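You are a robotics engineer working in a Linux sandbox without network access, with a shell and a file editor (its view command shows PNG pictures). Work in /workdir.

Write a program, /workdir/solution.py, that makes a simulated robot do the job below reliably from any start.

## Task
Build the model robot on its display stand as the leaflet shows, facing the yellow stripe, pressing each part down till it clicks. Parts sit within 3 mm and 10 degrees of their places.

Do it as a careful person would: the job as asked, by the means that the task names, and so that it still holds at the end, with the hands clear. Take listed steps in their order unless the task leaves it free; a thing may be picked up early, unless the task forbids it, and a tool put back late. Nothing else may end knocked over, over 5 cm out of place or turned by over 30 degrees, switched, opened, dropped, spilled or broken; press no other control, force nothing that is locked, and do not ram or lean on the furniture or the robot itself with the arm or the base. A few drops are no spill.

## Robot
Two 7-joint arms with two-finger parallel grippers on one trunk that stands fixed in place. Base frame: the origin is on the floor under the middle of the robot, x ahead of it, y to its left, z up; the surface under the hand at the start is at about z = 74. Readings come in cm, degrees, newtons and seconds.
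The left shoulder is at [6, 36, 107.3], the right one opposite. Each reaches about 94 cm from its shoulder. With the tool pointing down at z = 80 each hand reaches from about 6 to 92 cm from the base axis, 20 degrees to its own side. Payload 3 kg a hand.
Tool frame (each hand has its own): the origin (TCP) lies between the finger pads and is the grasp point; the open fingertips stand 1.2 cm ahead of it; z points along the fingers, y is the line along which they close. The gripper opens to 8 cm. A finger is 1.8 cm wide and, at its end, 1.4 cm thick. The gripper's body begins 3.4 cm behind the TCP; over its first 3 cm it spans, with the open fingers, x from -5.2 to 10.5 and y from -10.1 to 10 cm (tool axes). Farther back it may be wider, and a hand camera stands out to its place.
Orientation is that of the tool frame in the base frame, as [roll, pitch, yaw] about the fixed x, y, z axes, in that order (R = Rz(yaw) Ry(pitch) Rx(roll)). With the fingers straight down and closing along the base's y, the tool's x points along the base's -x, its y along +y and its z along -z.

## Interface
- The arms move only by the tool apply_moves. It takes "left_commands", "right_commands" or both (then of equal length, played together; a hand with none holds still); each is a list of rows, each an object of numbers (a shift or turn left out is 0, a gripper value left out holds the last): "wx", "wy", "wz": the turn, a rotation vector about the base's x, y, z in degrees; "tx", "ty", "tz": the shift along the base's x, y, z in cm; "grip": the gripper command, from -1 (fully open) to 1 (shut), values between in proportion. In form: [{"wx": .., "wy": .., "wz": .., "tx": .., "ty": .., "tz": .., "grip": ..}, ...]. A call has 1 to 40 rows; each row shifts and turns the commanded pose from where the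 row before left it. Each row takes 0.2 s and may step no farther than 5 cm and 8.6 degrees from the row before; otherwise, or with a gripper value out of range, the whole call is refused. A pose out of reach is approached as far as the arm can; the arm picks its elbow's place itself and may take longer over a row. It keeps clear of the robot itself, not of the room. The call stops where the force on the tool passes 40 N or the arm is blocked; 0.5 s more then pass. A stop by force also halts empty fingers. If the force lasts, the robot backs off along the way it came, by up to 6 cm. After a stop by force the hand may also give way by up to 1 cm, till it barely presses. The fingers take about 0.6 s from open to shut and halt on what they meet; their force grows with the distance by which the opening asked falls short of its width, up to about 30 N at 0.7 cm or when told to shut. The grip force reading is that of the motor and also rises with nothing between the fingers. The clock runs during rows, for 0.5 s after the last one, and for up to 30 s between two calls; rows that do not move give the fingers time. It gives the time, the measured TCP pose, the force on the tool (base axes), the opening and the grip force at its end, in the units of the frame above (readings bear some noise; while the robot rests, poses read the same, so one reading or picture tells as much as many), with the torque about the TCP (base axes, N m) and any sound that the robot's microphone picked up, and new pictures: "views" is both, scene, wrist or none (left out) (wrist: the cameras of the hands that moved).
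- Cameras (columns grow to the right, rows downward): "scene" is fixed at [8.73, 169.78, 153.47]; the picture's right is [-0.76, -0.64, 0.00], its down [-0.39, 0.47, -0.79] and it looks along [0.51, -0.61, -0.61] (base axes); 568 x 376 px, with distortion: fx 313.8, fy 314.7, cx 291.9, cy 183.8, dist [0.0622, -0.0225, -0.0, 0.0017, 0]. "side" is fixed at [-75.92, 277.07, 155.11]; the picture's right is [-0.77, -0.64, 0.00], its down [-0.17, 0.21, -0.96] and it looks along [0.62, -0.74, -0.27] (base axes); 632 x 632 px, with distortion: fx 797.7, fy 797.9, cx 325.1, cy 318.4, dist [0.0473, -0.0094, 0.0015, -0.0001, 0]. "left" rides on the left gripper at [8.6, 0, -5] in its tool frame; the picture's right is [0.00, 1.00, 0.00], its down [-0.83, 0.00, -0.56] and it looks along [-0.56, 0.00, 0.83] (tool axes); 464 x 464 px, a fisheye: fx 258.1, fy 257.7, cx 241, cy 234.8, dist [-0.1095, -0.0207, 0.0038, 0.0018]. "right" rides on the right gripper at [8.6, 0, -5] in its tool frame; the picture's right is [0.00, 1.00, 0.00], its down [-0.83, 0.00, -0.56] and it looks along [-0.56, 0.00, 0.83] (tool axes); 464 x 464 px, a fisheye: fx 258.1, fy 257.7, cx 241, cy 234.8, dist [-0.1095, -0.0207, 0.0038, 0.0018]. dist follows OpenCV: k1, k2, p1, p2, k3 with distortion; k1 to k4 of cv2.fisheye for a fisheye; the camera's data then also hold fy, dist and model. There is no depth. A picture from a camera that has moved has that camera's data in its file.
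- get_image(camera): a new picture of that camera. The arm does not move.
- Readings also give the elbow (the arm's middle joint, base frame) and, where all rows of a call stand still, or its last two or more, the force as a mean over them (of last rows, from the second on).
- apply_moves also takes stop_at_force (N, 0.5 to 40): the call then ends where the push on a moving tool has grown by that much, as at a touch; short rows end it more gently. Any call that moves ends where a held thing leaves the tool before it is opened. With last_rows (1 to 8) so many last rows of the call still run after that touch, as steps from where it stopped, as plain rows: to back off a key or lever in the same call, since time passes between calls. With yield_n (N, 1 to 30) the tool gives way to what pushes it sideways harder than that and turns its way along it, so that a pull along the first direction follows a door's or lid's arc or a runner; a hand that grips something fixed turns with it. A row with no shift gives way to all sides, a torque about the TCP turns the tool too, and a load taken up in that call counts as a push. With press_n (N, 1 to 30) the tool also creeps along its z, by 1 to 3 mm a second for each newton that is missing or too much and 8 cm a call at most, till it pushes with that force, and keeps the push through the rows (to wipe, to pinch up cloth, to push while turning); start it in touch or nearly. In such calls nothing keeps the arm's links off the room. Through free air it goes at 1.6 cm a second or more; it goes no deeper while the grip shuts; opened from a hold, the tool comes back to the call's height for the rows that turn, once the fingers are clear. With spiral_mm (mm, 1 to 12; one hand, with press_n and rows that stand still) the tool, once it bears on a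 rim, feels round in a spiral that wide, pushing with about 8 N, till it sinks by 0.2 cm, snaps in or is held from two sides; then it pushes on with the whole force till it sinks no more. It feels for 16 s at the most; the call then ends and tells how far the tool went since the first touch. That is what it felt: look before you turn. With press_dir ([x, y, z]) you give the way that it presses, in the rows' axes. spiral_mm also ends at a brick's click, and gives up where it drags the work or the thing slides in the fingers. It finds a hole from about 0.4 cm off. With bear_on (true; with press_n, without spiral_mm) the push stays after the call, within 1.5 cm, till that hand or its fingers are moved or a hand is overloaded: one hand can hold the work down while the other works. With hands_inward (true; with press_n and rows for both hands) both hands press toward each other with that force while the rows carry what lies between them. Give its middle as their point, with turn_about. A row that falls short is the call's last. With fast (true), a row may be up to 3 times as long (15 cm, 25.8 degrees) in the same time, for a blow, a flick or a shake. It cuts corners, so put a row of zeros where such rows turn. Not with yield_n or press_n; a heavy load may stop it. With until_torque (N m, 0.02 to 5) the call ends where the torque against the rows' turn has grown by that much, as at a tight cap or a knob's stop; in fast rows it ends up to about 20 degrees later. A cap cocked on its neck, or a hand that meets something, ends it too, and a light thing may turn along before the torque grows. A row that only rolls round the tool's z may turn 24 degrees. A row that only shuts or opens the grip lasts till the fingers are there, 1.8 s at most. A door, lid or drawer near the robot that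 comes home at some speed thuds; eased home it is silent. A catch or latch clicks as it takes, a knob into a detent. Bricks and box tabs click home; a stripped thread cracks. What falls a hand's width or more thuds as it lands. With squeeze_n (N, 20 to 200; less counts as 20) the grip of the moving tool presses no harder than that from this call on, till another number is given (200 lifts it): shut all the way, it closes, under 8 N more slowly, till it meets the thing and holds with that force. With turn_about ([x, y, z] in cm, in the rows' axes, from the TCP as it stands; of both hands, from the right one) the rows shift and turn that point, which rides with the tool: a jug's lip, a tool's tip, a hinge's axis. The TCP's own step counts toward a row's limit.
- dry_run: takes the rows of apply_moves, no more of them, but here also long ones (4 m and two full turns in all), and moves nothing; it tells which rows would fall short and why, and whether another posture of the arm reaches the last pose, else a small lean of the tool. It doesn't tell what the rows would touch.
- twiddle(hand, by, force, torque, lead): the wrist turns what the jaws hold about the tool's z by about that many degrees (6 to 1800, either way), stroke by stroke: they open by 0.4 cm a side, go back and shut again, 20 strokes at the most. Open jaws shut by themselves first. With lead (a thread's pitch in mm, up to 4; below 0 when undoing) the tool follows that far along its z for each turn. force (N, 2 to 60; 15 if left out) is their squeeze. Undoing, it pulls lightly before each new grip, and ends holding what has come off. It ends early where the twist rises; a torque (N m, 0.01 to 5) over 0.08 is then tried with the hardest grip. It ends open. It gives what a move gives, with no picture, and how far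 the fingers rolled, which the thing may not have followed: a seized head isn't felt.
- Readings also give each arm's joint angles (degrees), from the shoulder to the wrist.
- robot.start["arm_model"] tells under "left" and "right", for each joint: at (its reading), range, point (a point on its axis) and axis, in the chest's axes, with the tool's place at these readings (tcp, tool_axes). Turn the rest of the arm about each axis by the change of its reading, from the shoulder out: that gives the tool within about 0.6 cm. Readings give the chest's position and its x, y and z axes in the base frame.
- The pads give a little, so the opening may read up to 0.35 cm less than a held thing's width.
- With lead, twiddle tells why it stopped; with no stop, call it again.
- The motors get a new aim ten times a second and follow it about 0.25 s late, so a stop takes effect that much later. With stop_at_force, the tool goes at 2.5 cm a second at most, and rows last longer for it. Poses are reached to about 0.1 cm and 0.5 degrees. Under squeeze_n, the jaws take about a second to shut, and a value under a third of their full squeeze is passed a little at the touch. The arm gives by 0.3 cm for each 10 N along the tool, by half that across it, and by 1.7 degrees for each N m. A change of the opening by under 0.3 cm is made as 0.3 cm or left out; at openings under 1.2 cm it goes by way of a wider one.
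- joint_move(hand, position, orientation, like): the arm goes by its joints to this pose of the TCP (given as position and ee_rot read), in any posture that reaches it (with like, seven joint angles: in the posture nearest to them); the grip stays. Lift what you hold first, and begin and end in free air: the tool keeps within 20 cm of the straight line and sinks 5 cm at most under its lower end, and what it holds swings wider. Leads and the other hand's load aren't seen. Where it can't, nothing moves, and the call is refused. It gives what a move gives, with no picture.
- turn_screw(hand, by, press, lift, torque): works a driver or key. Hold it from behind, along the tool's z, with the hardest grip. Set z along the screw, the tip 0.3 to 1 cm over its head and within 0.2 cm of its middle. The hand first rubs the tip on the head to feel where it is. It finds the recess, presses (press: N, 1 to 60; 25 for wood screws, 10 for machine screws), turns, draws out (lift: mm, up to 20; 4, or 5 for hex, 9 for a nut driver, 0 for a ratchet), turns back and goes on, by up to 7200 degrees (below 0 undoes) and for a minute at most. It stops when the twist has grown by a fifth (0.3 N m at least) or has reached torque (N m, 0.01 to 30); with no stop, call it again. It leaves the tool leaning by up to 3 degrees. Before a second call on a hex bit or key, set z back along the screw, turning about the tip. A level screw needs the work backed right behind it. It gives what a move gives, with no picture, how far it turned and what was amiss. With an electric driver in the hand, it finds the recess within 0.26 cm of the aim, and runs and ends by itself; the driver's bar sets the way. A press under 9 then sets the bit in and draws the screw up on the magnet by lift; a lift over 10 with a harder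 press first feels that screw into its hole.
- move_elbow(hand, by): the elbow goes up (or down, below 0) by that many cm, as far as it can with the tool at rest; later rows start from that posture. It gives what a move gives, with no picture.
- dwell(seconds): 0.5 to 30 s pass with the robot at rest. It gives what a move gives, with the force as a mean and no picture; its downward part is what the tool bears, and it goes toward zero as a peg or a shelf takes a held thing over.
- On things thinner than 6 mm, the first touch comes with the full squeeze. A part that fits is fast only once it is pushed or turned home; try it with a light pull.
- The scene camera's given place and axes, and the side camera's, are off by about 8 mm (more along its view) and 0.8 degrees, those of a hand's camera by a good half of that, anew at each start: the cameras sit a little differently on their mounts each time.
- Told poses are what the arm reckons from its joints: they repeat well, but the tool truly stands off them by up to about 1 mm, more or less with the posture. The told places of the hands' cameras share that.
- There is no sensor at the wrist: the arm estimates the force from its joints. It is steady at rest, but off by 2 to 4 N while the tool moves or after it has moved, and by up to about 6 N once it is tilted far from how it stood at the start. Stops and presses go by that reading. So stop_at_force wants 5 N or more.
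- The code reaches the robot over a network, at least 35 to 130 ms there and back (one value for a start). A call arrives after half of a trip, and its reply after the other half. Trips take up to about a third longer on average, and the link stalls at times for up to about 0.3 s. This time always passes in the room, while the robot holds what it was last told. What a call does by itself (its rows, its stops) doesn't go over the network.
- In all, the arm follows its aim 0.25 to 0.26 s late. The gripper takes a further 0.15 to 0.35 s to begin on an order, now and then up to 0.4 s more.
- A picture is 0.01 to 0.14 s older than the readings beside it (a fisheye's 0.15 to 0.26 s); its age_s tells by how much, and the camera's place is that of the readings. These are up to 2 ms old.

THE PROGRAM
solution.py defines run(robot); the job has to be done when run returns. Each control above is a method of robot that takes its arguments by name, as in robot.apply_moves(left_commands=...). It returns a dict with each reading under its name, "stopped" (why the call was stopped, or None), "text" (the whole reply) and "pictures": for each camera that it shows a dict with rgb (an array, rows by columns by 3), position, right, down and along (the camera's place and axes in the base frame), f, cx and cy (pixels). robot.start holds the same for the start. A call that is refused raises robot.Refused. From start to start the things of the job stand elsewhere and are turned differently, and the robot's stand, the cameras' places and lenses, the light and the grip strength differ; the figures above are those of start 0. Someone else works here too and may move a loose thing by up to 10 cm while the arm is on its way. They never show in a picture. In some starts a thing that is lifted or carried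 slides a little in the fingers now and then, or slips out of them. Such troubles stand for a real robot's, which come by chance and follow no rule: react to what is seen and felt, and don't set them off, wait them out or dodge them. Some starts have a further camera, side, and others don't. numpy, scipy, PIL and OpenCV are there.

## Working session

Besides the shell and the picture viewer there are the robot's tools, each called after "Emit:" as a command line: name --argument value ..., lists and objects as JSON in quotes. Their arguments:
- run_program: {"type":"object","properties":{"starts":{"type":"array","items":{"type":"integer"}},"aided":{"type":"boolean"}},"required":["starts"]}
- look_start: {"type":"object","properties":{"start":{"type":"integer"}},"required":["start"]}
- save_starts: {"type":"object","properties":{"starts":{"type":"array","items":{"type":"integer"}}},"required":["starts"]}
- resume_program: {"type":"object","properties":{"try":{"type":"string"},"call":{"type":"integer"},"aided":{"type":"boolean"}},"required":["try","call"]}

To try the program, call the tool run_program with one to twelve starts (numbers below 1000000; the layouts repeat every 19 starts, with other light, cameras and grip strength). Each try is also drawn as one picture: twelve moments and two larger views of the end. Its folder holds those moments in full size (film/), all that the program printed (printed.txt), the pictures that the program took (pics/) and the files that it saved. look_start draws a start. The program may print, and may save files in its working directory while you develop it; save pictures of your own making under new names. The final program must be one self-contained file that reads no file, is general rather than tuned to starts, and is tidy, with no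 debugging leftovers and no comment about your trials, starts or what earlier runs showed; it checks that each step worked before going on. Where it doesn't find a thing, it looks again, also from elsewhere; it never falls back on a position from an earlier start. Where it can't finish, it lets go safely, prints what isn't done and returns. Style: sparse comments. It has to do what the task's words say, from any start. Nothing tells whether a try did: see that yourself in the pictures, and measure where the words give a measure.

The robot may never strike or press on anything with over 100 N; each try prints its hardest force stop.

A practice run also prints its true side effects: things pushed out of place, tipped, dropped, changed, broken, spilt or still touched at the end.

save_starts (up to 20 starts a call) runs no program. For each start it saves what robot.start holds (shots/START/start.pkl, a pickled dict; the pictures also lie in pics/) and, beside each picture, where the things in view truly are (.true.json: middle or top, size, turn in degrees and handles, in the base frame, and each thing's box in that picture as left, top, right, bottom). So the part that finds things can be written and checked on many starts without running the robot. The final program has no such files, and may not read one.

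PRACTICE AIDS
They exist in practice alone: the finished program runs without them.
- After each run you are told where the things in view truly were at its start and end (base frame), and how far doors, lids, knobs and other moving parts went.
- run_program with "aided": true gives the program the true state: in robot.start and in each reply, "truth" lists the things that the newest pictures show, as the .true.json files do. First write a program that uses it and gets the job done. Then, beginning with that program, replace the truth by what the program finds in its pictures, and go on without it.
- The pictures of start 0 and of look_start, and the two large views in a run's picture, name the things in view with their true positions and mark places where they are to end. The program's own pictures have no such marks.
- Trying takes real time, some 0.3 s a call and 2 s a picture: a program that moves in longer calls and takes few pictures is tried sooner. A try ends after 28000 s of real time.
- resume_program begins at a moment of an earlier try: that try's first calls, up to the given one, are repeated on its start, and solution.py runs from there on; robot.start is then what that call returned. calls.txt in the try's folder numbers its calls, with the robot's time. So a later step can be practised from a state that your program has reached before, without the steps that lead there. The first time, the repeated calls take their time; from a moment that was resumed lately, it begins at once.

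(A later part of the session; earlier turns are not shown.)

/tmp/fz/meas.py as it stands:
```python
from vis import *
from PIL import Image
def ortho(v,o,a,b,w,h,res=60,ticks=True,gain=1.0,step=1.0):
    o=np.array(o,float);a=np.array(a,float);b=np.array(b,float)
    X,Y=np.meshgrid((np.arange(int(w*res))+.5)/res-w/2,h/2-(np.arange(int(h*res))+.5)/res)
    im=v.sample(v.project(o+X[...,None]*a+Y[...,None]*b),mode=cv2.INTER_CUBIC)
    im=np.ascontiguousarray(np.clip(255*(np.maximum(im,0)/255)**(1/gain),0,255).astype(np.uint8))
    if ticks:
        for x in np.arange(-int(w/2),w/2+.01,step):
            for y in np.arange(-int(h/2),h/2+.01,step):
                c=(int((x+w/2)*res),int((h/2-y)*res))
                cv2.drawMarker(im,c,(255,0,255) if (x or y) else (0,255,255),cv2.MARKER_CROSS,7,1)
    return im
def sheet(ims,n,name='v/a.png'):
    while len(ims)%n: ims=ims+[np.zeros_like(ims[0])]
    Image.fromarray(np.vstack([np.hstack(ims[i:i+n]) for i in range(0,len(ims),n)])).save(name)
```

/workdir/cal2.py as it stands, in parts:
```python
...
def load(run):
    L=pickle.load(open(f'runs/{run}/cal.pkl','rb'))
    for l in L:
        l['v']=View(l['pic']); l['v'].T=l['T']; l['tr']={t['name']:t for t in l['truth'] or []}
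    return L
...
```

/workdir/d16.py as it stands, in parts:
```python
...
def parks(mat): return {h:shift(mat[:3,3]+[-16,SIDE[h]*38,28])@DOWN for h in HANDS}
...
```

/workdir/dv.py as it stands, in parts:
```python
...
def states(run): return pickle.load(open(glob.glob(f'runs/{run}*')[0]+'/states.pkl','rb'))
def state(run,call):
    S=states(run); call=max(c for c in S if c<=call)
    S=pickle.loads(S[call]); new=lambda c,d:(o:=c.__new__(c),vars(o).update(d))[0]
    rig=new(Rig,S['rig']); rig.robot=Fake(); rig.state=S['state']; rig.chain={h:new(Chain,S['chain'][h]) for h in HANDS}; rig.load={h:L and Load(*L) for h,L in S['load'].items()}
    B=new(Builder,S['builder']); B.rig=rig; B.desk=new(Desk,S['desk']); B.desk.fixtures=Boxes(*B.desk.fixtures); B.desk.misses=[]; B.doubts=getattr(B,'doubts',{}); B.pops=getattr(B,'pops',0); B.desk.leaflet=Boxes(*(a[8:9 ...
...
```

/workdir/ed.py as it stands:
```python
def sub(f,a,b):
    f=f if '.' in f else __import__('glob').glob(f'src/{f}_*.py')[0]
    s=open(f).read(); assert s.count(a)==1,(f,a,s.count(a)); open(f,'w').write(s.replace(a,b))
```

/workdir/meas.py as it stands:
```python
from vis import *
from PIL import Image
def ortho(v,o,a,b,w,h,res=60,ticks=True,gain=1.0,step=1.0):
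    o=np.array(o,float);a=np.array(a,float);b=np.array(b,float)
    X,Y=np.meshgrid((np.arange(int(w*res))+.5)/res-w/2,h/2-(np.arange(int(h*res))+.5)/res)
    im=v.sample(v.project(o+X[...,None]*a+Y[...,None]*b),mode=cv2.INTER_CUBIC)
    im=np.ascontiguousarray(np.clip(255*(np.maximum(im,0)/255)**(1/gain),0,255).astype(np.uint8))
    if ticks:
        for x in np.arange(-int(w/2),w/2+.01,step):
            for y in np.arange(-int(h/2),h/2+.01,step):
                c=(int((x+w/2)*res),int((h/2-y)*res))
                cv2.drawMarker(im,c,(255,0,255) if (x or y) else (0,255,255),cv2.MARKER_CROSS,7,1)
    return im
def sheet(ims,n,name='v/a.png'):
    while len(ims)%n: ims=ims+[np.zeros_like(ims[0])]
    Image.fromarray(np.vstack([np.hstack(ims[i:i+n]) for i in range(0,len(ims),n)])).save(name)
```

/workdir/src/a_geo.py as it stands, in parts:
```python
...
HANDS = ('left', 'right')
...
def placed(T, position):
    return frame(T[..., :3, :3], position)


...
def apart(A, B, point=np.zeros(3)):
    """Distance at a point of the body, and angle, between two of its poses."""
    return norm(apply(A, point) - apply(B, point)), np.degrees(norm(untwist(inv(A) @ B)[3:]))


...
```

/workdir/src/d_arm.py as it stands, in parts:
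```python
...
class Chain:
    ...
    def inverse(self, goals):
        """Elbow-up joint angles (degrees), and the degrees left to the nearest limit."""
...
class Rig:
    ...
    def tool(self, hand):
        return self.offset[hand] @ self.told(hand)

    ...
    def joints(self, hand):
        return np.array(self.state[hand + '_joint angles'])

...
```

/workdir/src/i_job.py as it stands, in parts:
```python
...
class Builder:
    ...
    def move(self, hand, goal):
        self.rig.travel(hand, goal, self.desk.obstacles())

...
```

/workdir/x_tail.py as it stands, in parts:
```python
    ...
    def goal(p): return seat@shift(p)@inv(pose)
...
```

```bash
cd /workdir && export OMP_NUM_THREADS=1 && cat > d67.py <<'E'
from dv import *
for r in sorted(glob.glob('runs/'+sys.argv[1]+'*')):
    try: L=pickle.load(open(r+'/log.pkl','rb'))['looks']; B=state(r[5:],min(states(r[5:])))
    except Exception as e: continue
    for h in HANDS:
        q=np.array([l['joints'][h] for l in L]); p,room=B.rig.chain[h].inverse(np.array([l['told'][h] for l in L]))
        off=np.abs(q-p).max(1); last=-9
        for i in np.flatnonzero(off>70):
            if i>last+1: print(r[5:],h,i,q[i].round().astype(int),p[i].round().astype(int),round(room[i]),'next',off[i:i+8].round().astype(int))
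            last=i
E
python3 d67.py 02
```

```text
021_start62 right 128 [-60  82  73 102   1  49 -57] [ -5  42   0  96  76  83 -93] 57 next [75 75 75 73 73 20 20 20]
021_start65 left 133 [ 77  51 -26  95 -20 -14 -76] [  48   48    9   81 -104    7  -16] 40 next [84 84 77 77 35 35 37 19]
021_start66 left 34 [-30  43  43 123 -18   6 -88] [  18   31    0  117   68   21 -149] 54 next [86 86 86 79 79  0 11 30]
021_start66 left 144 [  66   52  -21   98   12  -26 -113] [  42   45    3   83 -139   11   17] 25 next [151 151 145 145  46  46  45   1]
021_start66 left 156 [  64   58  -17   91   20  -28 -120] [  45   50    1   78 -142   13   22] 22 next [161 161 148 148  40  40  38]
021_start66 right 85 [ 21  54  25 101  -7 -12  52] [ 52  49  -5  88 101  10 -31] 43 next [108 108 108 112 112   1   1  18]
021_start66 right 94 [  9  61  34  87 -53   1 -80] [  47   51   -3   83   80   12 -179] 30 next [133 133 133 137 137  13  13  13]
021_start66 right 112 [  94   66  -60  116   50  -24 -157] [  37   24    0  114 -125   45  -35] 39 next [175 177   6  23  26  26  31  31]
021_start66 right 155 [ -65   65   67  115  -20   40 -131] [  -3   31    0  112   57   57 -179] 30 next [77 77 77 72 72 14 14 14]
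021_start77 left 19 [ 17  43  23 111 -36   2 -23] [  52   39   -4  107   63    9 -101] 42 next [99 99 99 93 93  1  1 13]
021_start77 right 37 [-18  61  60 101 -42  33 -38] [ 35  36   0 101  46  35 -91] 63 next [87 92  0  0  0  0  0  0]
021_start77 right 129 [-62 -85 112 112 -68  20 -16] [  59   45    0  113 -118   75  -20] 46 next [129 129  12  12  12  12  22   5]
021_start78 left 129 [101  85 -75 108 -16 -17 -12] [  45   39    0  101 -125   41   33] 39 next [109 109 108 108  17  17  18   6]
021_start78 right 71 [19 59 29 90 12 -6 29] [ 47  54  -3  80  88  12 -21] 45 next [76 76 76 80 80 37 37 37]
021_start78 right 128 [ -39   73   69   87  -39   67 -120] [  10   42    0   88   31   64 -158] 51 next [70 72 72 72 72 37 37 37]
021_start78 right 136 [-44  74  75  86 -72  76 -23] [  5  40   0  90   0  49 -55] 58 next [75 79 71 72 76 76 76 77]
022_start101 left 97 [118  77 -82 122 -26  -2 -72] [  52   23    0  116 -111   55  -39] 53 next [85 88  0  0 16 16 36 36]
022_start101 left 135 [  71   50  -12   97   11  -18 -113] [  47   49    9   80 -117    6   -4] 39 next [128 128 105 105  34  34  33   0]
022_start102 left 19 [  1  63  48  97 -41  21 -30] [ 46  46   0  95  53  26 -90] 53 next [94 94 94 91 91  0  0  0]
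022_start102 left 30 [-48  41  56 144 -18  10 -72] [  20   20    0  138   70   29 -135] 36 next [88 88 88 78 78  0  0  8]
022_start102 left 115 [-60 -58 111 131 -32 -17 -22] [  55   24    0  122 -112   29   22] 52 next [116 116 122 122 138 138 139   0]
022_start102 right 119 [-57 -76 119 118 -47  35 -35] [ 66  44   0 115 -98  83 -21] 55 next [123 123 123   3  21   1   1  23]
022_start105 left 30 [-29  41  41 132 -14  -2 -61] [  21   29    0  124   82   19 -132] 50 next [96 95 95 88 88  0  0  8]
022_start106 left 74 [-28  59  52 108 -29  27 -60] [  22   39    0  105   53   36 -111] 60 next [82 82 82 76 76 23 23 17]
022_start108 left 128 [ 89  66 -54  96 -16 -15 -42] [  48   47    0   86 -114   20   14] 50 next [98 98 67 67 12 12 12 18]
022_start108 right 99 [ 95  98 -92 112 -66  -4 -17] [  32   29    0  115 -127   66  -28] 37 next [92 86  0 20 13 12 20 20]
022_start109 left 119 [  53   43   14  106   38  -28 -151] [  48   39    7   92 -133    7   14] 31 next [171 171 162 162  40  40  39   0]
022_start109 right 71 [11 62 45 93  6  8 22] [ 48  50   0  87  78  29 -18] 49 next [72 68 68 68 66 66 19 19]
022_start109 right 95 [ 112   64  -68  142   32  -29 -133] [  40    9    0  136 -127   50  -29] 37 next [159 162  11   7  12  12   6   6]
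022_start112 left 131 [ 76  58 -35 103  19 -24 -91] [  41   43    0   92 -130   19   26] 34 next [149 149 121 121  40  40  38  13]
022_start99 left 25 [-20  46  37 120 -19   3 -67] [  23   35    0  113   71   18 -133] 51 next [90 90 90 84 84 16 36 25]
```

```bash
cd /workdir && export OMP_NUM_THREADS=1 && python3 - <<'E'
from ed import sub
sub('d','''                last = np.unwrap(np.r_[self.joints(hand)[6], chain.inverse(turns)[0][:, 6]], period=360)
                if chain.low[6] < np.radians(last[-1]) < chain.high[6] and np.ptp(last) < 360:
''','''                last = np.unwrap(chain.inverse(turns)[0][:, 6], period=360)
                ends = np.radians(last[-1] + np.array([0, 360 * round((self.joints(hand)[6] - last[0]) / 360)]))
                if ((chain.low[6] < ends) & (ends < chain.high[6])).any() and np.ptp(last) < 360:
''')
sub('i','''        rig = self.rig
        if apart(rig.tool(hand), self.parks[hand])[0] > 2:
            self.move(hand, self.parks[hand])
''','''        rig, goal = self.rig, self.parks[hand]
        if apart(rig.tool(hand), goal)[0] > 2:
            try:
                self.move(hand, goal)
            except NoWay:
                self.move(hand, placed(rig.tool(hand), goal[:3, 3]))
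''')
E
(timeout 400 python3 fake.py 022_start105 > /tmp/f1.txt 2>&1 & timeout 400 python3 fake.py 022_start111 > /tmp/f2.txt 2>&1; wait); cat /tmp/f1.txt; echo; cat /tmp/f2.txt
```

```text
green leg hand_over [r] 6s 276 | red leg hand_over [r] 3s 244 | waist [l] 3s 185 | chest [l] 2s 194 | backpack hand_over e [r] 5s 297 | green arm [rv] 7s 249 | red arm hand_over [lv] 8s 409 | head hand_over [l] 19s 315 | beacon lay e [l] 31s 320 | green guard [rv] 8s 288 | red guard e [r^] poke:waist [l] 11s 438 | mallet hand_over e [l^] 23s 387 | shield hand_over e [l^] 11s 419 | {}

green leg hand_over [l] 4s 201 | red leg hand_over [r] 3s 291 | waist [l] 2s 145 | chest [r] 2s 148 | backpack hand_over e [r] 4s 300 | green arm [rv] 6s 264 | red arm e hand_over [lv] 7s 409 | head [r] 2s 153 | beacon [r] 6s 157 | green guard [rv] 6s 260 | red guard [lv] poke:waist [r] 8s 396 | mallet hand_over e [l^] 25s 418 | shield hand_over e [l^] 12s 416 | {}
```

```bash
cd /workdir && cat src/h_push.py && cat mk.py build.py
```

```text
from g_bearings import *


# ---------------------------------------------------------------- pushing

PEG, SUNK = .78, .45  # how far over its seat a part rests on top of the peg, and when it is surely on the peg
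SNUG = ('head', 'backpack')  # these sink only a little under a light push
TOUCH, FULL = 4.5, 32  # the newtons of a touch and of a full push


def next_probe(touches):
    """Where the peg most likely is, after touches that missed it. Near misses go a little deeper than others."""
    spots = lattice(*[np.arange(-16, 17) * .02] * 2, [0.])
    odds = (1 + (norm(spots) / .2) ** 2) ** -3
    if len(touches):
        off = np.abs(spots[:, None, :2] - touches[:, :2]).max(2)
        levels = touches[:, 2] - np.interp(off, (.04, .17), (0, .09))
        misfit = (levels - np.median(levels, 1, keepdims=True)) / .05
        odds *= (np.interp(off, (.03, .08), (.1, 1)) / (1 + misfit ** 2) ** 1.5).prod(1)
    return spots[ndimage.gaussian_filter(odds.reshape(33, 33), 1.5).argmax()]


class Push:
    """A push with one hand that grows in small steps and is taken off again the same way.

    idle holds the force readings of the unloaded hands.
    """

    def __init__(self, rig, hand, idle):
        self.rig, self.hand, self.idle = rig, hand, idle
        self.top, self.heard = rig.tool(hand)[2, 3], rig.heard
        self.sent = {who: np.zeros(3) for who in idle}

    def give(self, hand):
        """How far a hand yields to one upright newton."""
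        return .015 * (1 + self.rig.tool(hand)[2, 2] ** 2)

    def bear(self, newtons, depth, rung=4., brace=None):
        """Steps down till the force or the depth is reached or something is heard.

        The other hand keeps up at its brace with its share of the force.
        """
        rig, hand, helper = self.rig, self.hand, OTHER[self.hand]
        for _ in range(36):
            force = {who: rig.force(who) - idle for who, idle in self.idle.items()}
            sunk = self.top - rig.tool(hand)[2, 3]
            if force[hand][2] > newtons or sunk > depth or rig.heard != self.heard or norm(self.sent.get(helper, X)) > 2:
                return
            shifts = {who: .01 * (f - np.clip(f, -2.5, 2.5)) * (1, 1, 0) for who, f in force.items()}
            more = rung
            if brace:
                behind = self.give(helper) * (brace.share * force[hand][2] + brace.sense * force[helper][2])
                more *= behind < .06
                shifts[helper][2] = brace.sense * (np.clip(behind, -.1, .12) + more * brace.share * self.give(helper))
            shifts[hand][2] = -more * self.give(hand)
            self.sent = {who: self.sent[who] + by for who, by in shifts.items()}
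            rig.nudge(shifts)
            if rig.state['stopped']:
                return

    def ease(self):
        self.rig.nudge({who: -by for who, by in self.sent.items()}, 3)
# mk.py            : dev build;   mk.py RUN CALL [parts] : dev build that resumes (prints the call to resume at)
import sys,glob,pickle,os
files=sorted(glob.glob('src/[a-z]_*.py'))+['dev_log.py']
if len(sys.argv)>1:
    S=pickle.load(open(glob.glob(f'runs/{sys.argv[1]}*')[0]+'/states.pkl','rb')); call=max(c for c in S if c<=int(sys.argv[2]))
    open('/tmp/resume.py','w').write(f'RESUME=({call},{S[call]!r},{sys.argv[3] if len(sys.argv)>3 else 13})\n'); files.append('/tmp/resume.py'); print('resume at',call)
files+=sys.argv[4:]
os.system('python3 build.py '+' '.join(files))
import re,sys,glob
files=sys.argv[1:] or sorted(glob.glob('src/[a-z]_*.py'))
out='\n\n'.join(re.sub(r'^from [a-z]_\w+ import \*\n+','',open(f).read(),flags=re.M) for f in files)
open('solution.py','w').write(out); print(len(out.splitlines()),'lines')
```

```bash
cd /workdir && python3 mk.py && python3 -c "import ast;ast.parse(open('solution.py').read())" && rm -rf src_bak4 && cp -r src src_bak4 && df -h /workdir | tail -1
```

```text
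2447 lines
/dev/vda        252G  4.2G   77G   6% /
```

Emit:
run_program --starts '[95,98,105,106,108,109,110,111,112,113,96,97]' --aided true

```text
start 95: the program ran to its end; ended at 2363 s after 1314 calls; force stops 0; side effects: none; picture: runs/023_start95/film.png
truly, at the start (base frame, cm): red trimmed leg middle [65.3, 12.2, 76.4], turned 19.0 degrees; green trimmed leg middle [62.1, -36.5, 76.3], turned -95.0 degrees; robot waist middle [63.6, 20.7, 76.0], turned -170.0 degrees; robot chest middle [66.9, 31.1, 77.3], turned 91.0 degrees; robot backpack middle [71.8, 40.7, 75.8], turned -78.0 degrees; red trimmed arm middle [51.7, 1.8, 76.7], turned 107.0 degrees; red shoulder guard middle [50.6, 34.2, 75.4], turned -64.0 degrees; green trimmed arm middle [74.8, -33.4, 75.9], turned -7.0 degrees; green shoulder guard middle [71.9, -14.4, 75.6], turned -109.0 degrees; robot head middle [50.4, -24.4, 76.1], turned -23.0 degrees; yellow beacon middle [74.9, -25.0, 75.5], turned -22.0 degrees; robot shield middle [64.0, -30.0, 75.9], turned 102.0 degrees; robot mallet middle [57.4, -37.7, 75.6], turned 41.0 degrees; robot leaflet middle [87.9, -23.0, 87.3], turned -90.0 degrees; display stand middle [67.0, 0.0, 75.8], turned -90.0 degrees; blue craft board middle [63.5, 0.0, 76.2], turned -90.0 degrees
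truly, at the end (base frame, cm): red trimmed leg middle [66.6, 2.4, 80.0], turned -90.0 degrees; green trimmed leg middle [66.6, -2.2, 80.0], turned -90.0 degrees; robot waist middle [67.1, 0.1, 84.2], turned -90.0 degrees; robot chest middle [68.0, 0.1, 87.3], turned -90.0 degrees; robot backpack middle [70.0, 0.0, 88.4], turned -90.0 degrees; red trimmed arm middle [65.0, 4.7, 86.1], turned -89.0 degrees; red shoulder guard middle [67.2, 5.4, 89.5], turned 90.0 degrees; green trimmed arm middle [65.0, -4.6, 86.1], turned -90.0 degrees; green shoulder guard middle [67.2, -5.2, 89.5], turned -90.0 degrees; robot head middle [67.2, 0.1, 90.7], turned -90.0 degrees; yellow beacon middle [67.2, 0.1, 92.7], turned 159.0 degrees; robot shield middle [62.1, -5.5, 84.5], turned -91.0 degrees; robot mallet middle [62.5, 5.5, 87.3], turned -90.0 degrees; wind-up radio crank middle [70.5, 58.6, 83.9], turned to -0.0 degrees (shut 0.0, open 360.0); spares drawer middle [63.1, -70.4, 102.4], slid to 0.0 (shut 0.0, open 9.5); washers drawer middle [63.1, -70.4, 108.3], slid to 0.0 (shut 0.0, open 9.5)
truly, parts that move: spares drawer slides from 0 (shut) to 95 (open) mm: 0 at the start, 0 to 0 on the way, 0 at the end; washers drawer slides from 0 (shut) to 95 (open) mm: 0 at the start, 0 to 0 on the way, 0 at the end; cells drawer slides from 0 (shut) to 95 (open) mm: -0 at the start, -0 to -0 on the way, -0 at the end; calculator plus button slides from 0 (shut) to 2 (open) mm: -0 at the start, -0 to -0 on the way, -0 at the end; calculator clear button slides from 0 (shut) to 2 (open) mm: -0 at the start, -0 to -0 on the way, -0 at the end; calculator zero button slides from 0 (shut) to 2 (open) mm: -0 at the start, -0 to -0 on the way, -0 at the end; calculator equals button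 slides from 0 (shut) to 2 (open) mm: -0 at the start, -0 to -0 on the way, -0 at the end; wind-up radio crank turns from 0 (shut) to 360 (open) degrees: -0 at the start, -0 to -0 on the way, -0 at the end
All parts are on the model.
built 13 calls 1314 pictures 206 cpu 437 min 54 MB 268

start 98: the program ran to its end; ended at 1757 s after 1062 calls; force stops 0; side effects: none; picture: runs/023_start98/film.png
truly, at the start (base frame, cm): red trimmed leg middle [58.0, -2.7, 76.4], turned -139.0 degrees; green trimmed leg middle [78.1, -36.2, 76.3], turned -129.0 degrees; robot waist middle [65.1, 7.8, 76.0], turned 161.0 degrees; robot chest middle [74.7, 15.1, 77.3], turned -86.0 degrees; robot backpack middle [58.4, 32.0, 75.8], turned -154.0 degrees; red trimmed arm middle [78.3, 4.3, 76.7], turned 47.0 degrees; red shoulder guard middle [61.7, 20.1, 75.6], turned 17.0 degrees; green trimmed arm middle [62.7, -32.5, 76.2], turned -108.0 degrees; green shoulder guard middle [69.5, -28.7, 75.6], turned 174.0 degrees; robot head middle [67.7, -52.8, 76.4], turned 109.0 degrees; yellow beacon middle [67.4, -46.3, 75.5], turned -12.0 degrees; robot shield middle [67.8, -38.7, 75.9], turned -145.0 degrees; robot mallet middle [69.6, -21.5, 75.6], turned 89.0 degrees; wind-up radio crank middle [75.3, 45.4, 83.9], turned to -0.0 degrees (shut 0.0, open 360.0); fifty yen coin middle [85.5, 24.8, 74.5], turned -31.0 degrees; five hundred yen coin middle [85.5, 18.1, 74.5], turned 0.0 degrees
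truly, at the end (base frame, cm): red trimmed leg middle [71.5, -7.6, 80.0], turned -89.0 degrees; green trimmed leg middle [71.5, -12.2, 80.0], turned -90.0 degrees; robot waist middle [72.1, -9.9, 84.2], turned -90.0 degrees; robot chest middle [72.9, -9.9, 87.3], turned -90.0 degrees; robot backpack middle [75.0, -9.9, 88.3], turned -91.0 degrees; red trimmed arm middle [70.0, -5.2, 86.1], turned -90.0 degrees; red shoulder guard middle [72.2, -4.6, 89.5], turned -90.0 degrees; green trimmed arm middle [69.9, -14.6, 86.1], turned -90.0 degrees; green shoulder guard middle [72.1, -15.2, 89.5], turned 90.0 degrees; robot head middle [72.2, -9.9, 90.7], turned -90.0 degrees; yellow beacon middle [72.2, -9.9, 92.7], turned 136.0 degrees; robot shield middle [67.0, -15.4, 84.5], turned -91.0 degrees; robot mallet middle [67.5, -4.4, 87.3], turned -91.0 degrees; wind-up radio crank middle [75.3, 45.4, 83.9], turned to -0.0 degrees (shut 0.0, open 360.0); spares drawer middle [68.1, -80.4, 102.4], slid to 0.0 (shut 0.0, open 9.5); washers drawer middle [68.1, -80.4, 108.3], slid to 0.0 (shut 0.0, open 9.5)
truly, parts that move: wind-up radio crank turns from 0 (shut) to 360 (open) degrees: -0 at the start, -0 to -0 on the way, -0 at the end; spares drawer slides from 0 (shut) to 95 (open) mm: 0 at the start, 0 to 0 on the way, 0 at the end; washers drawer slides from 0 (shut) to 95 (open) mm: 0 at the start, 0 to 0 on the way, 0 at the end; calculator plus button slides from 0 (shut) to 2 (open) mm: -0 at the start, -0 to -0 on the way, -0 at the end; calculator clear button slides from 0 (shut) to 2 (open) mm: -0 at the start, -0 to -0 on the way, -0 at the end; calculator zero button slides from 0 (shut) to 2 (open) mm: -0 at the start, -0 to -0 on the way, -0 at the end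; calculator equals button slides from 0 (shut) to 2 (open) mm: -0 at the start, -0 to -0 on the way, -0 at the end; wind-up radio mode switch slides from 0 (shut) to 16 (open) mm: 0 at the start, 0 to 0 on the way, 0 at the end
All parts are on the model.
built 13 calls 1062 pictures 144 cpu 305 min 42 MB 262

start 105: the program ran to its end; ended at 1695 s after 1072 calls; force stops 0; side effects: none; picture: runs/023_start105/film.png
truly, at the start (base frame, cm): red trimmed leg middle [60.6, 21.8, 76.4], turned -19.0 degrees; green trimmed leg middle [50.0, -27.5, 75.9], turned -180.0 degrees; robot waist middle [74.0, 14.7, 76.0], turned 114.0 degrees; robot chest middle [64.8, 30.9, 77.3], turned 93.0 degrees; robot backpack middle [65.8, 38.9, 75.8], turned 114.0 degrees; red trimmed arm middle [55.1, -3.9, 76.7], turned 157.0 degrees; red shoulder guard middle [56.6, 9.1, 75.6], turned -73.0 degrees; green trimmed arm middle [64.7, -17.2, 76.2], turned -2.0 degrees; green shoulder guard middle [74.0, -15.6, 75.6], turned 158.0 degrees; robot head middle [50.4, -17.8, 76.1], turned 77.0 degrees; yellow beacon middle [73.6, -33.7, 75.5], turned -10.0 degrees; robot shield middle [64.8, -37.0, 75.9], turned -105.0 degrees; robot mallet middle [64.8, -26.5, 75.6], turned -67.0 degrees; wind-up radio crank middle [68.4, 51.5, 83.9], turned to -0.0 degrees (shut 0.0, open 360.0); robot leaflet middle [87.5, -24.0, 87.3], turned -90.0 degrees; wind-up radio mode switch middle [65.0, 52.6, 77.1], slid to 0.0 (shut 0.0, open 1.6)
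truly, at the end (base frame, cm): red trimmed leg middle [66.7, 2.4, 80.0], turned -90.0 degrees; green trimmed leg middle [66.7, -2.2, 80.0], turned -90.0 degrees; robot waist middle [67.2, 0.1, 84.2], turned -90.0 degrees; robot chest middle [68.1, 0.1, 87.3], turned -90.0 degrees; robot backpack middle [70.1, 0.1, 88.3], turned -90.0 degrees; red trimmed arm middle [65.1, 4.8, 86.1], turned -90.0 degrees; red shoulder guard middle [67.3, 5.4, 89.5], turned -90.0 degrees; green trimmed arm middle [65.1, -4.6, 86.1], turned -90.0 degrees; green shoulder guard middle [67.3, -5.2, 89.5], turned -91.0 degrees; robot head middle [67.3, 0.1, 90.7], turned -90.0 degrees; yellow beacon middle [67.3, 0.1, 92.7], turned -150.0 degrees; robot shield middle [62.2, -5.4, 84.5], turned -87.0 degrees; robot mallet middle [62.6, 5.6, 87.3], turned -90.0 degrees; wind-up radio crank middle [68.4, 51.5, 83.9], turned to -0.0 degrees (shut 0.0, open 360.0); spares drawer middle [63.1, -70.4, 102.4], slid to 0.0 (shut 0.0, open 9.5); wind-up radio mode switch middle [65.0, 52.6, 77.1], slid to 0.0 (shut 0.0, open 1.6)
truly, parts that move: wind-up radio crank turns from 0 (shut) to 360 (open) degrees: -0 at the start, -0 to -0 on the way, -0 at the end; wind-up radio mode switch slides from 0 (shut) to 16 (open) mm: 0 at the start, 0 to 0 on the way, 0 at the end; spares drawer slides from 0 (shut) to 95 (open) mm: 0 at the start, 0 to 0 on the way, 0 at the end; calculator plus button slides from 0 (shut) to 2 (open) mm: -0 at the start, -0 to -0 on the way, -0 at the end; calculator clear button slides from 0 (shut) to 2 (open) mm: -0 at the start, -0 to -0 on the way, -0 at the end; calculator zero button slides from 0 (shut) to 2 (open) mm: -0 at the start, -0 to -0 on the way, -0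 at the end; calculator equals button slides from 0 (shut) to 2 (open) mm: -0 at the start, -0 to -0 on the way, -0 at the end; top desk drawer slides from 0 (shut) to 364 (open) mm: 0 at the start, 0 to 0 on the way, 0 at the end
All parts are on the model.
built 13 calls 1072 pictures 139 cpu 232 min 40 MB 261

start 106: the program ran to its end; ended at 2552 s after 1461 calls; force stops 0; side effects: none; picture: runs/023_start106/film.png
truly, at the start (base frame, cm): red trimmed leg middle [54.5, 1.9, 75.4], turned 140.0 degrees; green trimmed leg middle [57.5, -22.8, 76.3], turned 50.0 degrees; robot waist middle [76.1, 3.1, 76.0], turned 34.0 degrees; robot chest middle [74.0, 22.5, 77.3], turned -100.0 degrees; robot backpack middle [58.9, 31.5, 75.8], turned -8.0 degrees; red trimmed arm middle [58.5, -14.0, 76.7], turned 138.0 degrees; red shoulder guard middle [61.3, 7.2, 75.6], turned 47.0 degrees; green trimmed arm middle [58.9, -46.1, 76.2], turned 38.0 degrees; green shoulder guard middle [69.2, -36.1, 75.6], turned -113.0 degrees; robot head middle [79.4, -21.7, 76.4], turned -6.0 degrees; yellow beacon middle [82.3, -44.4, 74.9], turned 54.0 degrees; robot shield middle [55.7, -34.9, 75.8], turned -57.0 degrees; robot mallet middle [78.8, -51.5, 75.6], turned 69.0 degrees; calculator clear button middle [84.1, 9.1, 75.6], slid to -0.0 (shut 0.0, open 0.2); calculator zero button middle [84.1, 6.4, 75.6], slid to -0.0 (shut 0.0, open 0.2); wind-up radio crank middle [73.8, 42.1, 83.9], turned to -0.0 degrees (shut 0.0, open 360.0)
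truly, at the end (base frame, cm): red trimmed leg middle [71.7, -7.6, 80.0], turned -90.0 degrees; green trimmed leg middle [71.7, -12.2, 80.0], turned -90.0 degrees; robot waist middle [72.2, -9.9, 84.2], turned -90.0 degrees; robot chest middle [73.0, -9.9, 87.3], turned -90.0 degrees; robot backpack middle [75.1, -9.9, 88.4], turned -91.0 degrees; red trimmed arm middle [70.1, -5.3, 86.1], turned -90.0 degrees; red shoulder guard middle [72.3, -4.6, 89.5], turned 90.0 degrees; green trimmed arm middle [70.1, -14.6, 86.1], turned -89.0 degrees; green shoulder guard middle [72.3, -15.2, 89.5], turned -90.0 degrees; robot head middle [72.3, -9.9, 90.7], turned -90.0 degrees; yellow beacon middle [72.3, -9.9, 92.7], turned -111.0 degrees; robot shield middle [67.2, -15.5, 84.5], turned -88.0 degrees; robot mallet middle [67.6, -4.4, 87.3], turned -90.0 degrees; wind-up radio crank middle [73.8, 42.1, 83.9], turned to -0.0 degrees (shut 0.0, open 360.0); spares drawer middle [68.1, -80.4, 102.4], slid to 0.0 (shut 0.0, open 9.5); wind-up radio mode switch middle [70.3, 43.1, 77.1], slid to 0.0 (shut 0.0, open 1.6)
truly, parts that move: calculator clear button slides from 0 (shut) to 2 (open) mm: -0 at the start, -0 to -0 on the way, -0 at the end; calculator zero button slides from 0 (shut) to 2 (open) mm: -0 at the start, -0 to -0 on the way, -0 at the end; wind-up radio crank turns from 0 (shut) to 360 (open) degrees: -0 at the start, -0 to -0 on the way, -0 at the end; spares drawer slides from 0 (shut) to 95 (open) mm: 0 at the start, 0 to 0 on the way, 0 at the end; corks drawer slides from 0 (shut) to 95 (open) mm: 0 at the start, 0 to 0 on the way, 0 at the end; calculator plus button slides from 0 (shut) to 2 (open) mm: -0 at the start, -0 to -0 on the way, -0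 at the end; calculator equals button slides from 0 (shut) to 2 (open) mm: -0 at the start, -0 to -0 on the way, -0 at the end; wind-up radio mode switch slides from 0 (shut) to 16 (open) mm: 0 at the start, 0 to 0 on the way, 0 at the end
All parts are on the model.
built 13 calls 1461 pictures 219 cpu 756 min 61 MB 307

start 108: the program ran to its end; ended at 1617 s after 1024 calls; force stops 0; side effects: none; picture: runs/023_start108/film.png
truly, at the start (base frame, cm): red trimmed leg middle [62.5, -3.9, 76.4], turned 28.0 degrees; green trimmed leg middle [77.1, -33.3, 76.3], turned 42.0 degrees; robot waist middle [72.4, 23.7, 76.0], turned 23.0 degrees; robot chest middle [74.7, 15.1, 77.3], turned -86.0 degrees; robot backpack middle [61.9, 28.5, 75.8], turned 44.0 degrees; red trimmed arm middle [72.7, 2.7, 76.7], turned -114.0 degrees; red shoulder guard middle [62.8, 7.5, 75.6], turned 151.0 degrees; green trimmed arm middle [70.7, -24.2, 76.2], turned 130.0 degrees; green shoulder guard middle [62.0, -49.4, 75.6], turned 91.0 degrees; robot head middle [77.2, -44.2, 76.4], turned -115.0 degrees; yellow beacon middle [78.3, -25.1, 75.5], turned -38.0 degrees; robot shield middle [67.8, -52.4, 75.9], turned 36.0 degrees; robot mallet middle [62.4, -34.2, 75.6], turned 7.0 degrees; blue craft board middle [68.5, -10.0, 76.2], turned -90.0 degrees; display stand middle [72.0, -10.0, 75.8], turned -90.0 degrees; calculator clear button middle [84.1, 9.1, 75.6], slid to -0.0 (shut 0.0, open 0.2)
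truly, at the end (base frame, cm): red trimmed leg middle [71.6, -7.7, 80.0], turned -90.0 degrees; green trimmed leg middle [71.6, -12.3, 80.0], turned -89.0 degrees; robot waist middle [72.1, -10.0, 84.2], turned -89.0 degrees; robot chest middle [73.0, -10.0, 87.3], turned -90.0 degrees; robot backpack middle [75.0, -10.0, 88.3], turned -90.0 degrees; red trimmed arm middle [70.0, -5.3, 86.1], turned -90.0 degrees; red shoulder guard middle [72.2, -4.7, 89.5], turned -89.0 degrees; green trimmed arm middle [70.0, -14.7, 86.1], turned -90.0 degrees; green shoulder guard middle [72.2, -15.3, 89.5], turned -89.0 degrees; robot head middle [72.2, -10.0, 90.7], turned -89.0 degrees; yellow beacon middle [72.2, -10.0, 92.7], turned -49.0 degrees; robot shield middle [67.1, -15.5, 84.5], turned -91.0 degrees; robot mallet middle [67.5, -4.5, 87.3], turned -90.0 degrees; wind-up radio crank middle [73.9, 45.8, 83.9], turned to -0.0 degrees (shut 0.0, open 360.0); spares drawer middle [68.1, -80.4, 102.4], slid to 0.0 (shut 0.0, open 9.5); washers drawer middle [68.1, -80.4, 108.3], slid to 0.0 (shut 0.0, open 9.5)
truly, parts that move: calculator clear button slides from 0 (shut) to 2 (open) mm: -0 at the start, -0 to -0 on the way, -0 at the end; spares drawer slides from 0 (shut) to 95 (open) mm: 0 at the start, 0 to 0 on the way, 0 at the end; washers drawer slides from 0 (shut) to 95 (open) mm: 0 at the start, 0 to 0 on the way, 0 at the end; cells drawer slides from 0 (shut) to 95 (open) mm: -0 at the start, -0 to -0 on the way, -0 at the end; calculator plus button slides from 0 (shut) to 2 (open) mm: -0 at the start, -0 to -0 on the way, -0 at the end; calculator zero button slides from 0 (shut) to 2 (open) mm: -0 at the start, -0 to -0 on the way, -0 at the end; calculator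 equals button slides from 0 (shut) to 2 (open) mm: -0 at the start, -0 to -0 on the way, -0 at the end; wind-up radio crank turns from 0 (shut) to 360 (open) degrees: -0 at the start, -0 to -0 on the way, -0 at the end
All parts are on the model.
built 13 calls 1024 pictures 140 cpu 246 min 39 MB 261

start 109: the program ran to its end; ended at 2343 s after 1102 calls; force stops 0; side effects: none; picture: runs/023_start109/film.png
truly, at the start (base frame, cm): red trimmed leg middle [40.7, -2.3, 76.4], turned 161.0 degrees; green trimmed leg middle [44.5, -11.8, 76.3], turned -83.0 degrees; robot waist middle [51.7, 19.2, 76.0], turned 66.0 degrees; robot chest middle [59.5, 29.6, 77.3], turned -138.0 degrees; robot backpack middle [44.1, 34.8, 75.8], turned -144.0 degrees; red trimmed arm middle [54.6, 9.3, 76.7], turned 136.0 degrees; red shoulder guard middle [46.7, 10.7, 75.6], turned 13.0 degrees; green trimmed arm middle [53.3, -39.9, 76.2], turned -140.0 degrees; green shoulder guard middle [40.6, -29.2, 75.3], turned 90.0 degrees; robot head middle [62.4, -23.9, 76.4], turned -100.0 degrees; yellow beacon middle [46.3, -36.6, 75.6], turned 32.0 degrees; robot shield middle [55.0, -45.9, 75.9], turned -140.0 degrees; robot mallet middle [45.3, -42.7, 75.6], turned -95.0 degrees; calculator clear button middle [69.1, 14.1, 75.6], slid to -0.0 (shut 0.0, open 0.2); calculator one button middle [71.6, 14.1, 75.6], slid to -0.0 (shut 0.0, open 0.2); five hundred yen coin middle [70.5, 23.1, 74.5], turned 0.0 degrees
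truly, at the end (base frame, cm): red trimmed leg middle [56.5, -2.6, 80.0], turned -90.0 degrees; green trimmed leg middle [56.5, -7.2, 80.0], turned -90.0 degrees; robot waist middle [57.0, -4.9, 84.2], turned -90.0 degrees; robot chest middle [57.9, -4.9, 87.3], turned -90.0 degrees; robot backpack middle [59.9, -4.9, 88.3], turned -89.0 degrees; red trimmed arm middle [54.9, -0.3, 86.1], turned -90.0 degrees; red shoulder guard middle [46.7, 10.7, 75.6], turned 13.0 degrees; green trimmed arm middle [55.0, -9.6, 86.1], turned -89.0 degrees; green shoulder guard middle [40.6, -29.2, 75.3], turned 90.0 degrees; robot head middle [57.1, -4.9, 90.7], turned -90.0 degrees; yellow beacon middle [57.1, -4.9, 92.7], turned -153.0 degrees; robot shield middle [55.0, -45.9, 75.9], turned -140.0 degrees; robot mallet middle [45.4, -42.7, 75.6], turned -95.0 degrees; display stand middle [57.1, -4.9, 75.8], turned -90.0 degrees; blue craft board middle [53.5, -5.0, 76.2], turned -90.0 degrees; calculator plus button middle [69.1, 6.0, 75.6], slid to -0.0 (shut 0.0, open 0.2)
truly, parts that move: calculator clear button slides from 0 (shut) to 2 (open) mm: -0 at the start, -0 to -0 on the way, -0 at the end; calculator one button slides from 0 (shut) to 2 (open) mm: -0 at the start, -0 to -0 on the way, -0 at the end; spares drawer slides from 0 (shut) to 95 (open) mm: 0 at the start, 0 to 0 on the way, 0 at the end; washers drawer slides from 0 (shut) to 95 (open) mm: 0 at the start, 0 to 0 on the way, 0 at the end; cells drawer slides from 0 (shut) to 95 (open) mm: -0 at the start, -0 to -0 on the way, -0 at the end; calculator plus button slides from 0 (shut) to 2 (open) mm: -0 at the start, -0 to -0 on the way, -0 at the end; calculator zero button slides from 0 (shut) to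 2 (open) mm: -0 at the start, -0 to -0 on the way, -0 at the end; calculator equals button slides from 0 (shut) to 2 (open) mm: -0 at the start, -0 to -0 on the way, -0 at the end
Cannot go on: the green guard could not be fitted (the right hand finds no free way).
While withdrawing: the right hand finds no free way.
While withdrawing: the right hand finds no free way.
Not fitted: green guard, red guard, mallet, shield.
built 9 calls 1102 pictures 96 cpu 1465 min 65 MB 259

start 110: the program ran to its end; ended at 1835 s after 1072 calls; force stops 0; side effects: none; picture: runs/023_start110/film.png
truly, at the start (base frame, cm): red trimmed leg middle [48.9, -0.7, 76.4], turned -50.0 degrees; green trimmed leg middle [54.3, -23.2, 76.3], turned -176.0 degrees; robot waist middle [51.1, 10.2, 76.0], turned -175.0 degrees; robot chest middle [64.7, 30.1, 77.3], turned -86.0 degrees; robot backpack middle [70.1, 19.1, 75.9], turned 95.0 degrees; red trimmed arm middle [52.4, 16.2, 76.7], turned -56.0 degrees; red shoulder guard middle [45.2, 31.4, 75.2], turned -3.0 degrees; green trimmed arm middle [62.2, -17.7, 76.2], turned -51.0 degrees; green shoulder guard middle [52.9, -11.5, 75.6], turned 46.0 degrees; robot head middle [68.7, -26.9, 76.4], turned -60.0 degrees; yellow beacon middle [44.4, -10.3, 75.0], turned -170.0 degrees; robot shield middle [68.0, -40.1, 75.7], turned -18.0 degrees; robot mallet middle [43.8, -27.6, 74.9], turned -178.0 degrees; calculator clear button middle [74.1, 24.0, 75.6], slid to -0.0 (shut 0.0, open 0.2); calculator zero button middle [74.1, 21.3, 75.6], slid to -0.0 (shut 0.0, open 0.2); calculator equals button middle [74.1, 18.6, 75.6], slid to -0.0 (shut 0.0, open 0.2)
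truly, at the end (base frame, cm): red trimmed leg middle [61.6, 7.3, 80.0], turned -90.0 degrees; green trimmed leg middle [61.7, 2.7, 80.0], turned -89.0 degrees; robot waist middle [62.1, 5.0, 84.2], turned -90.0 degrees; robot chest middle [63.0, 5.0, 87.3], turned -89.0 degrees; robot backpack middle [65.0, 5.1, 88.3], turned -89.0 degrees; red trimmed arm middle [60.0, 9.7, 86.1], turned -89.0 degrees; red shoulder guard middle [62.2, 10.3, 89.5], turned -89.0 degrees; green trimmed arm middle [60.1, 0.3, 86.1], turned -89.0 degrees; green shoulder guard middle [62.3, -0.3, 89.5], turned -90.0 degrees; robot head middle [62.2, 5.0, 90.7], turned -90.0 degrees; yellow beacon middle [62.2, 5.0, 92.7], turned -162.0 degrees; robot shield middle [57.2, -0.5, 84.5], turned -88.0 degrees; robot mallet middle [57.5, 10.5, 87.3], turned -89.0 degrees; wind-up radio crank middle [63.1, 57.6, 83.9], turned to -0.0 degrees (shut 0.0, open 360.0); spares drawer middle [58.1, -65.4, 102.4], slid to 0.0 (shut 0.0, open 9.5); washers drawer middle [58.1, -65.4, 108.3], slid to 0.0 (shut 0.0, open 9.5)
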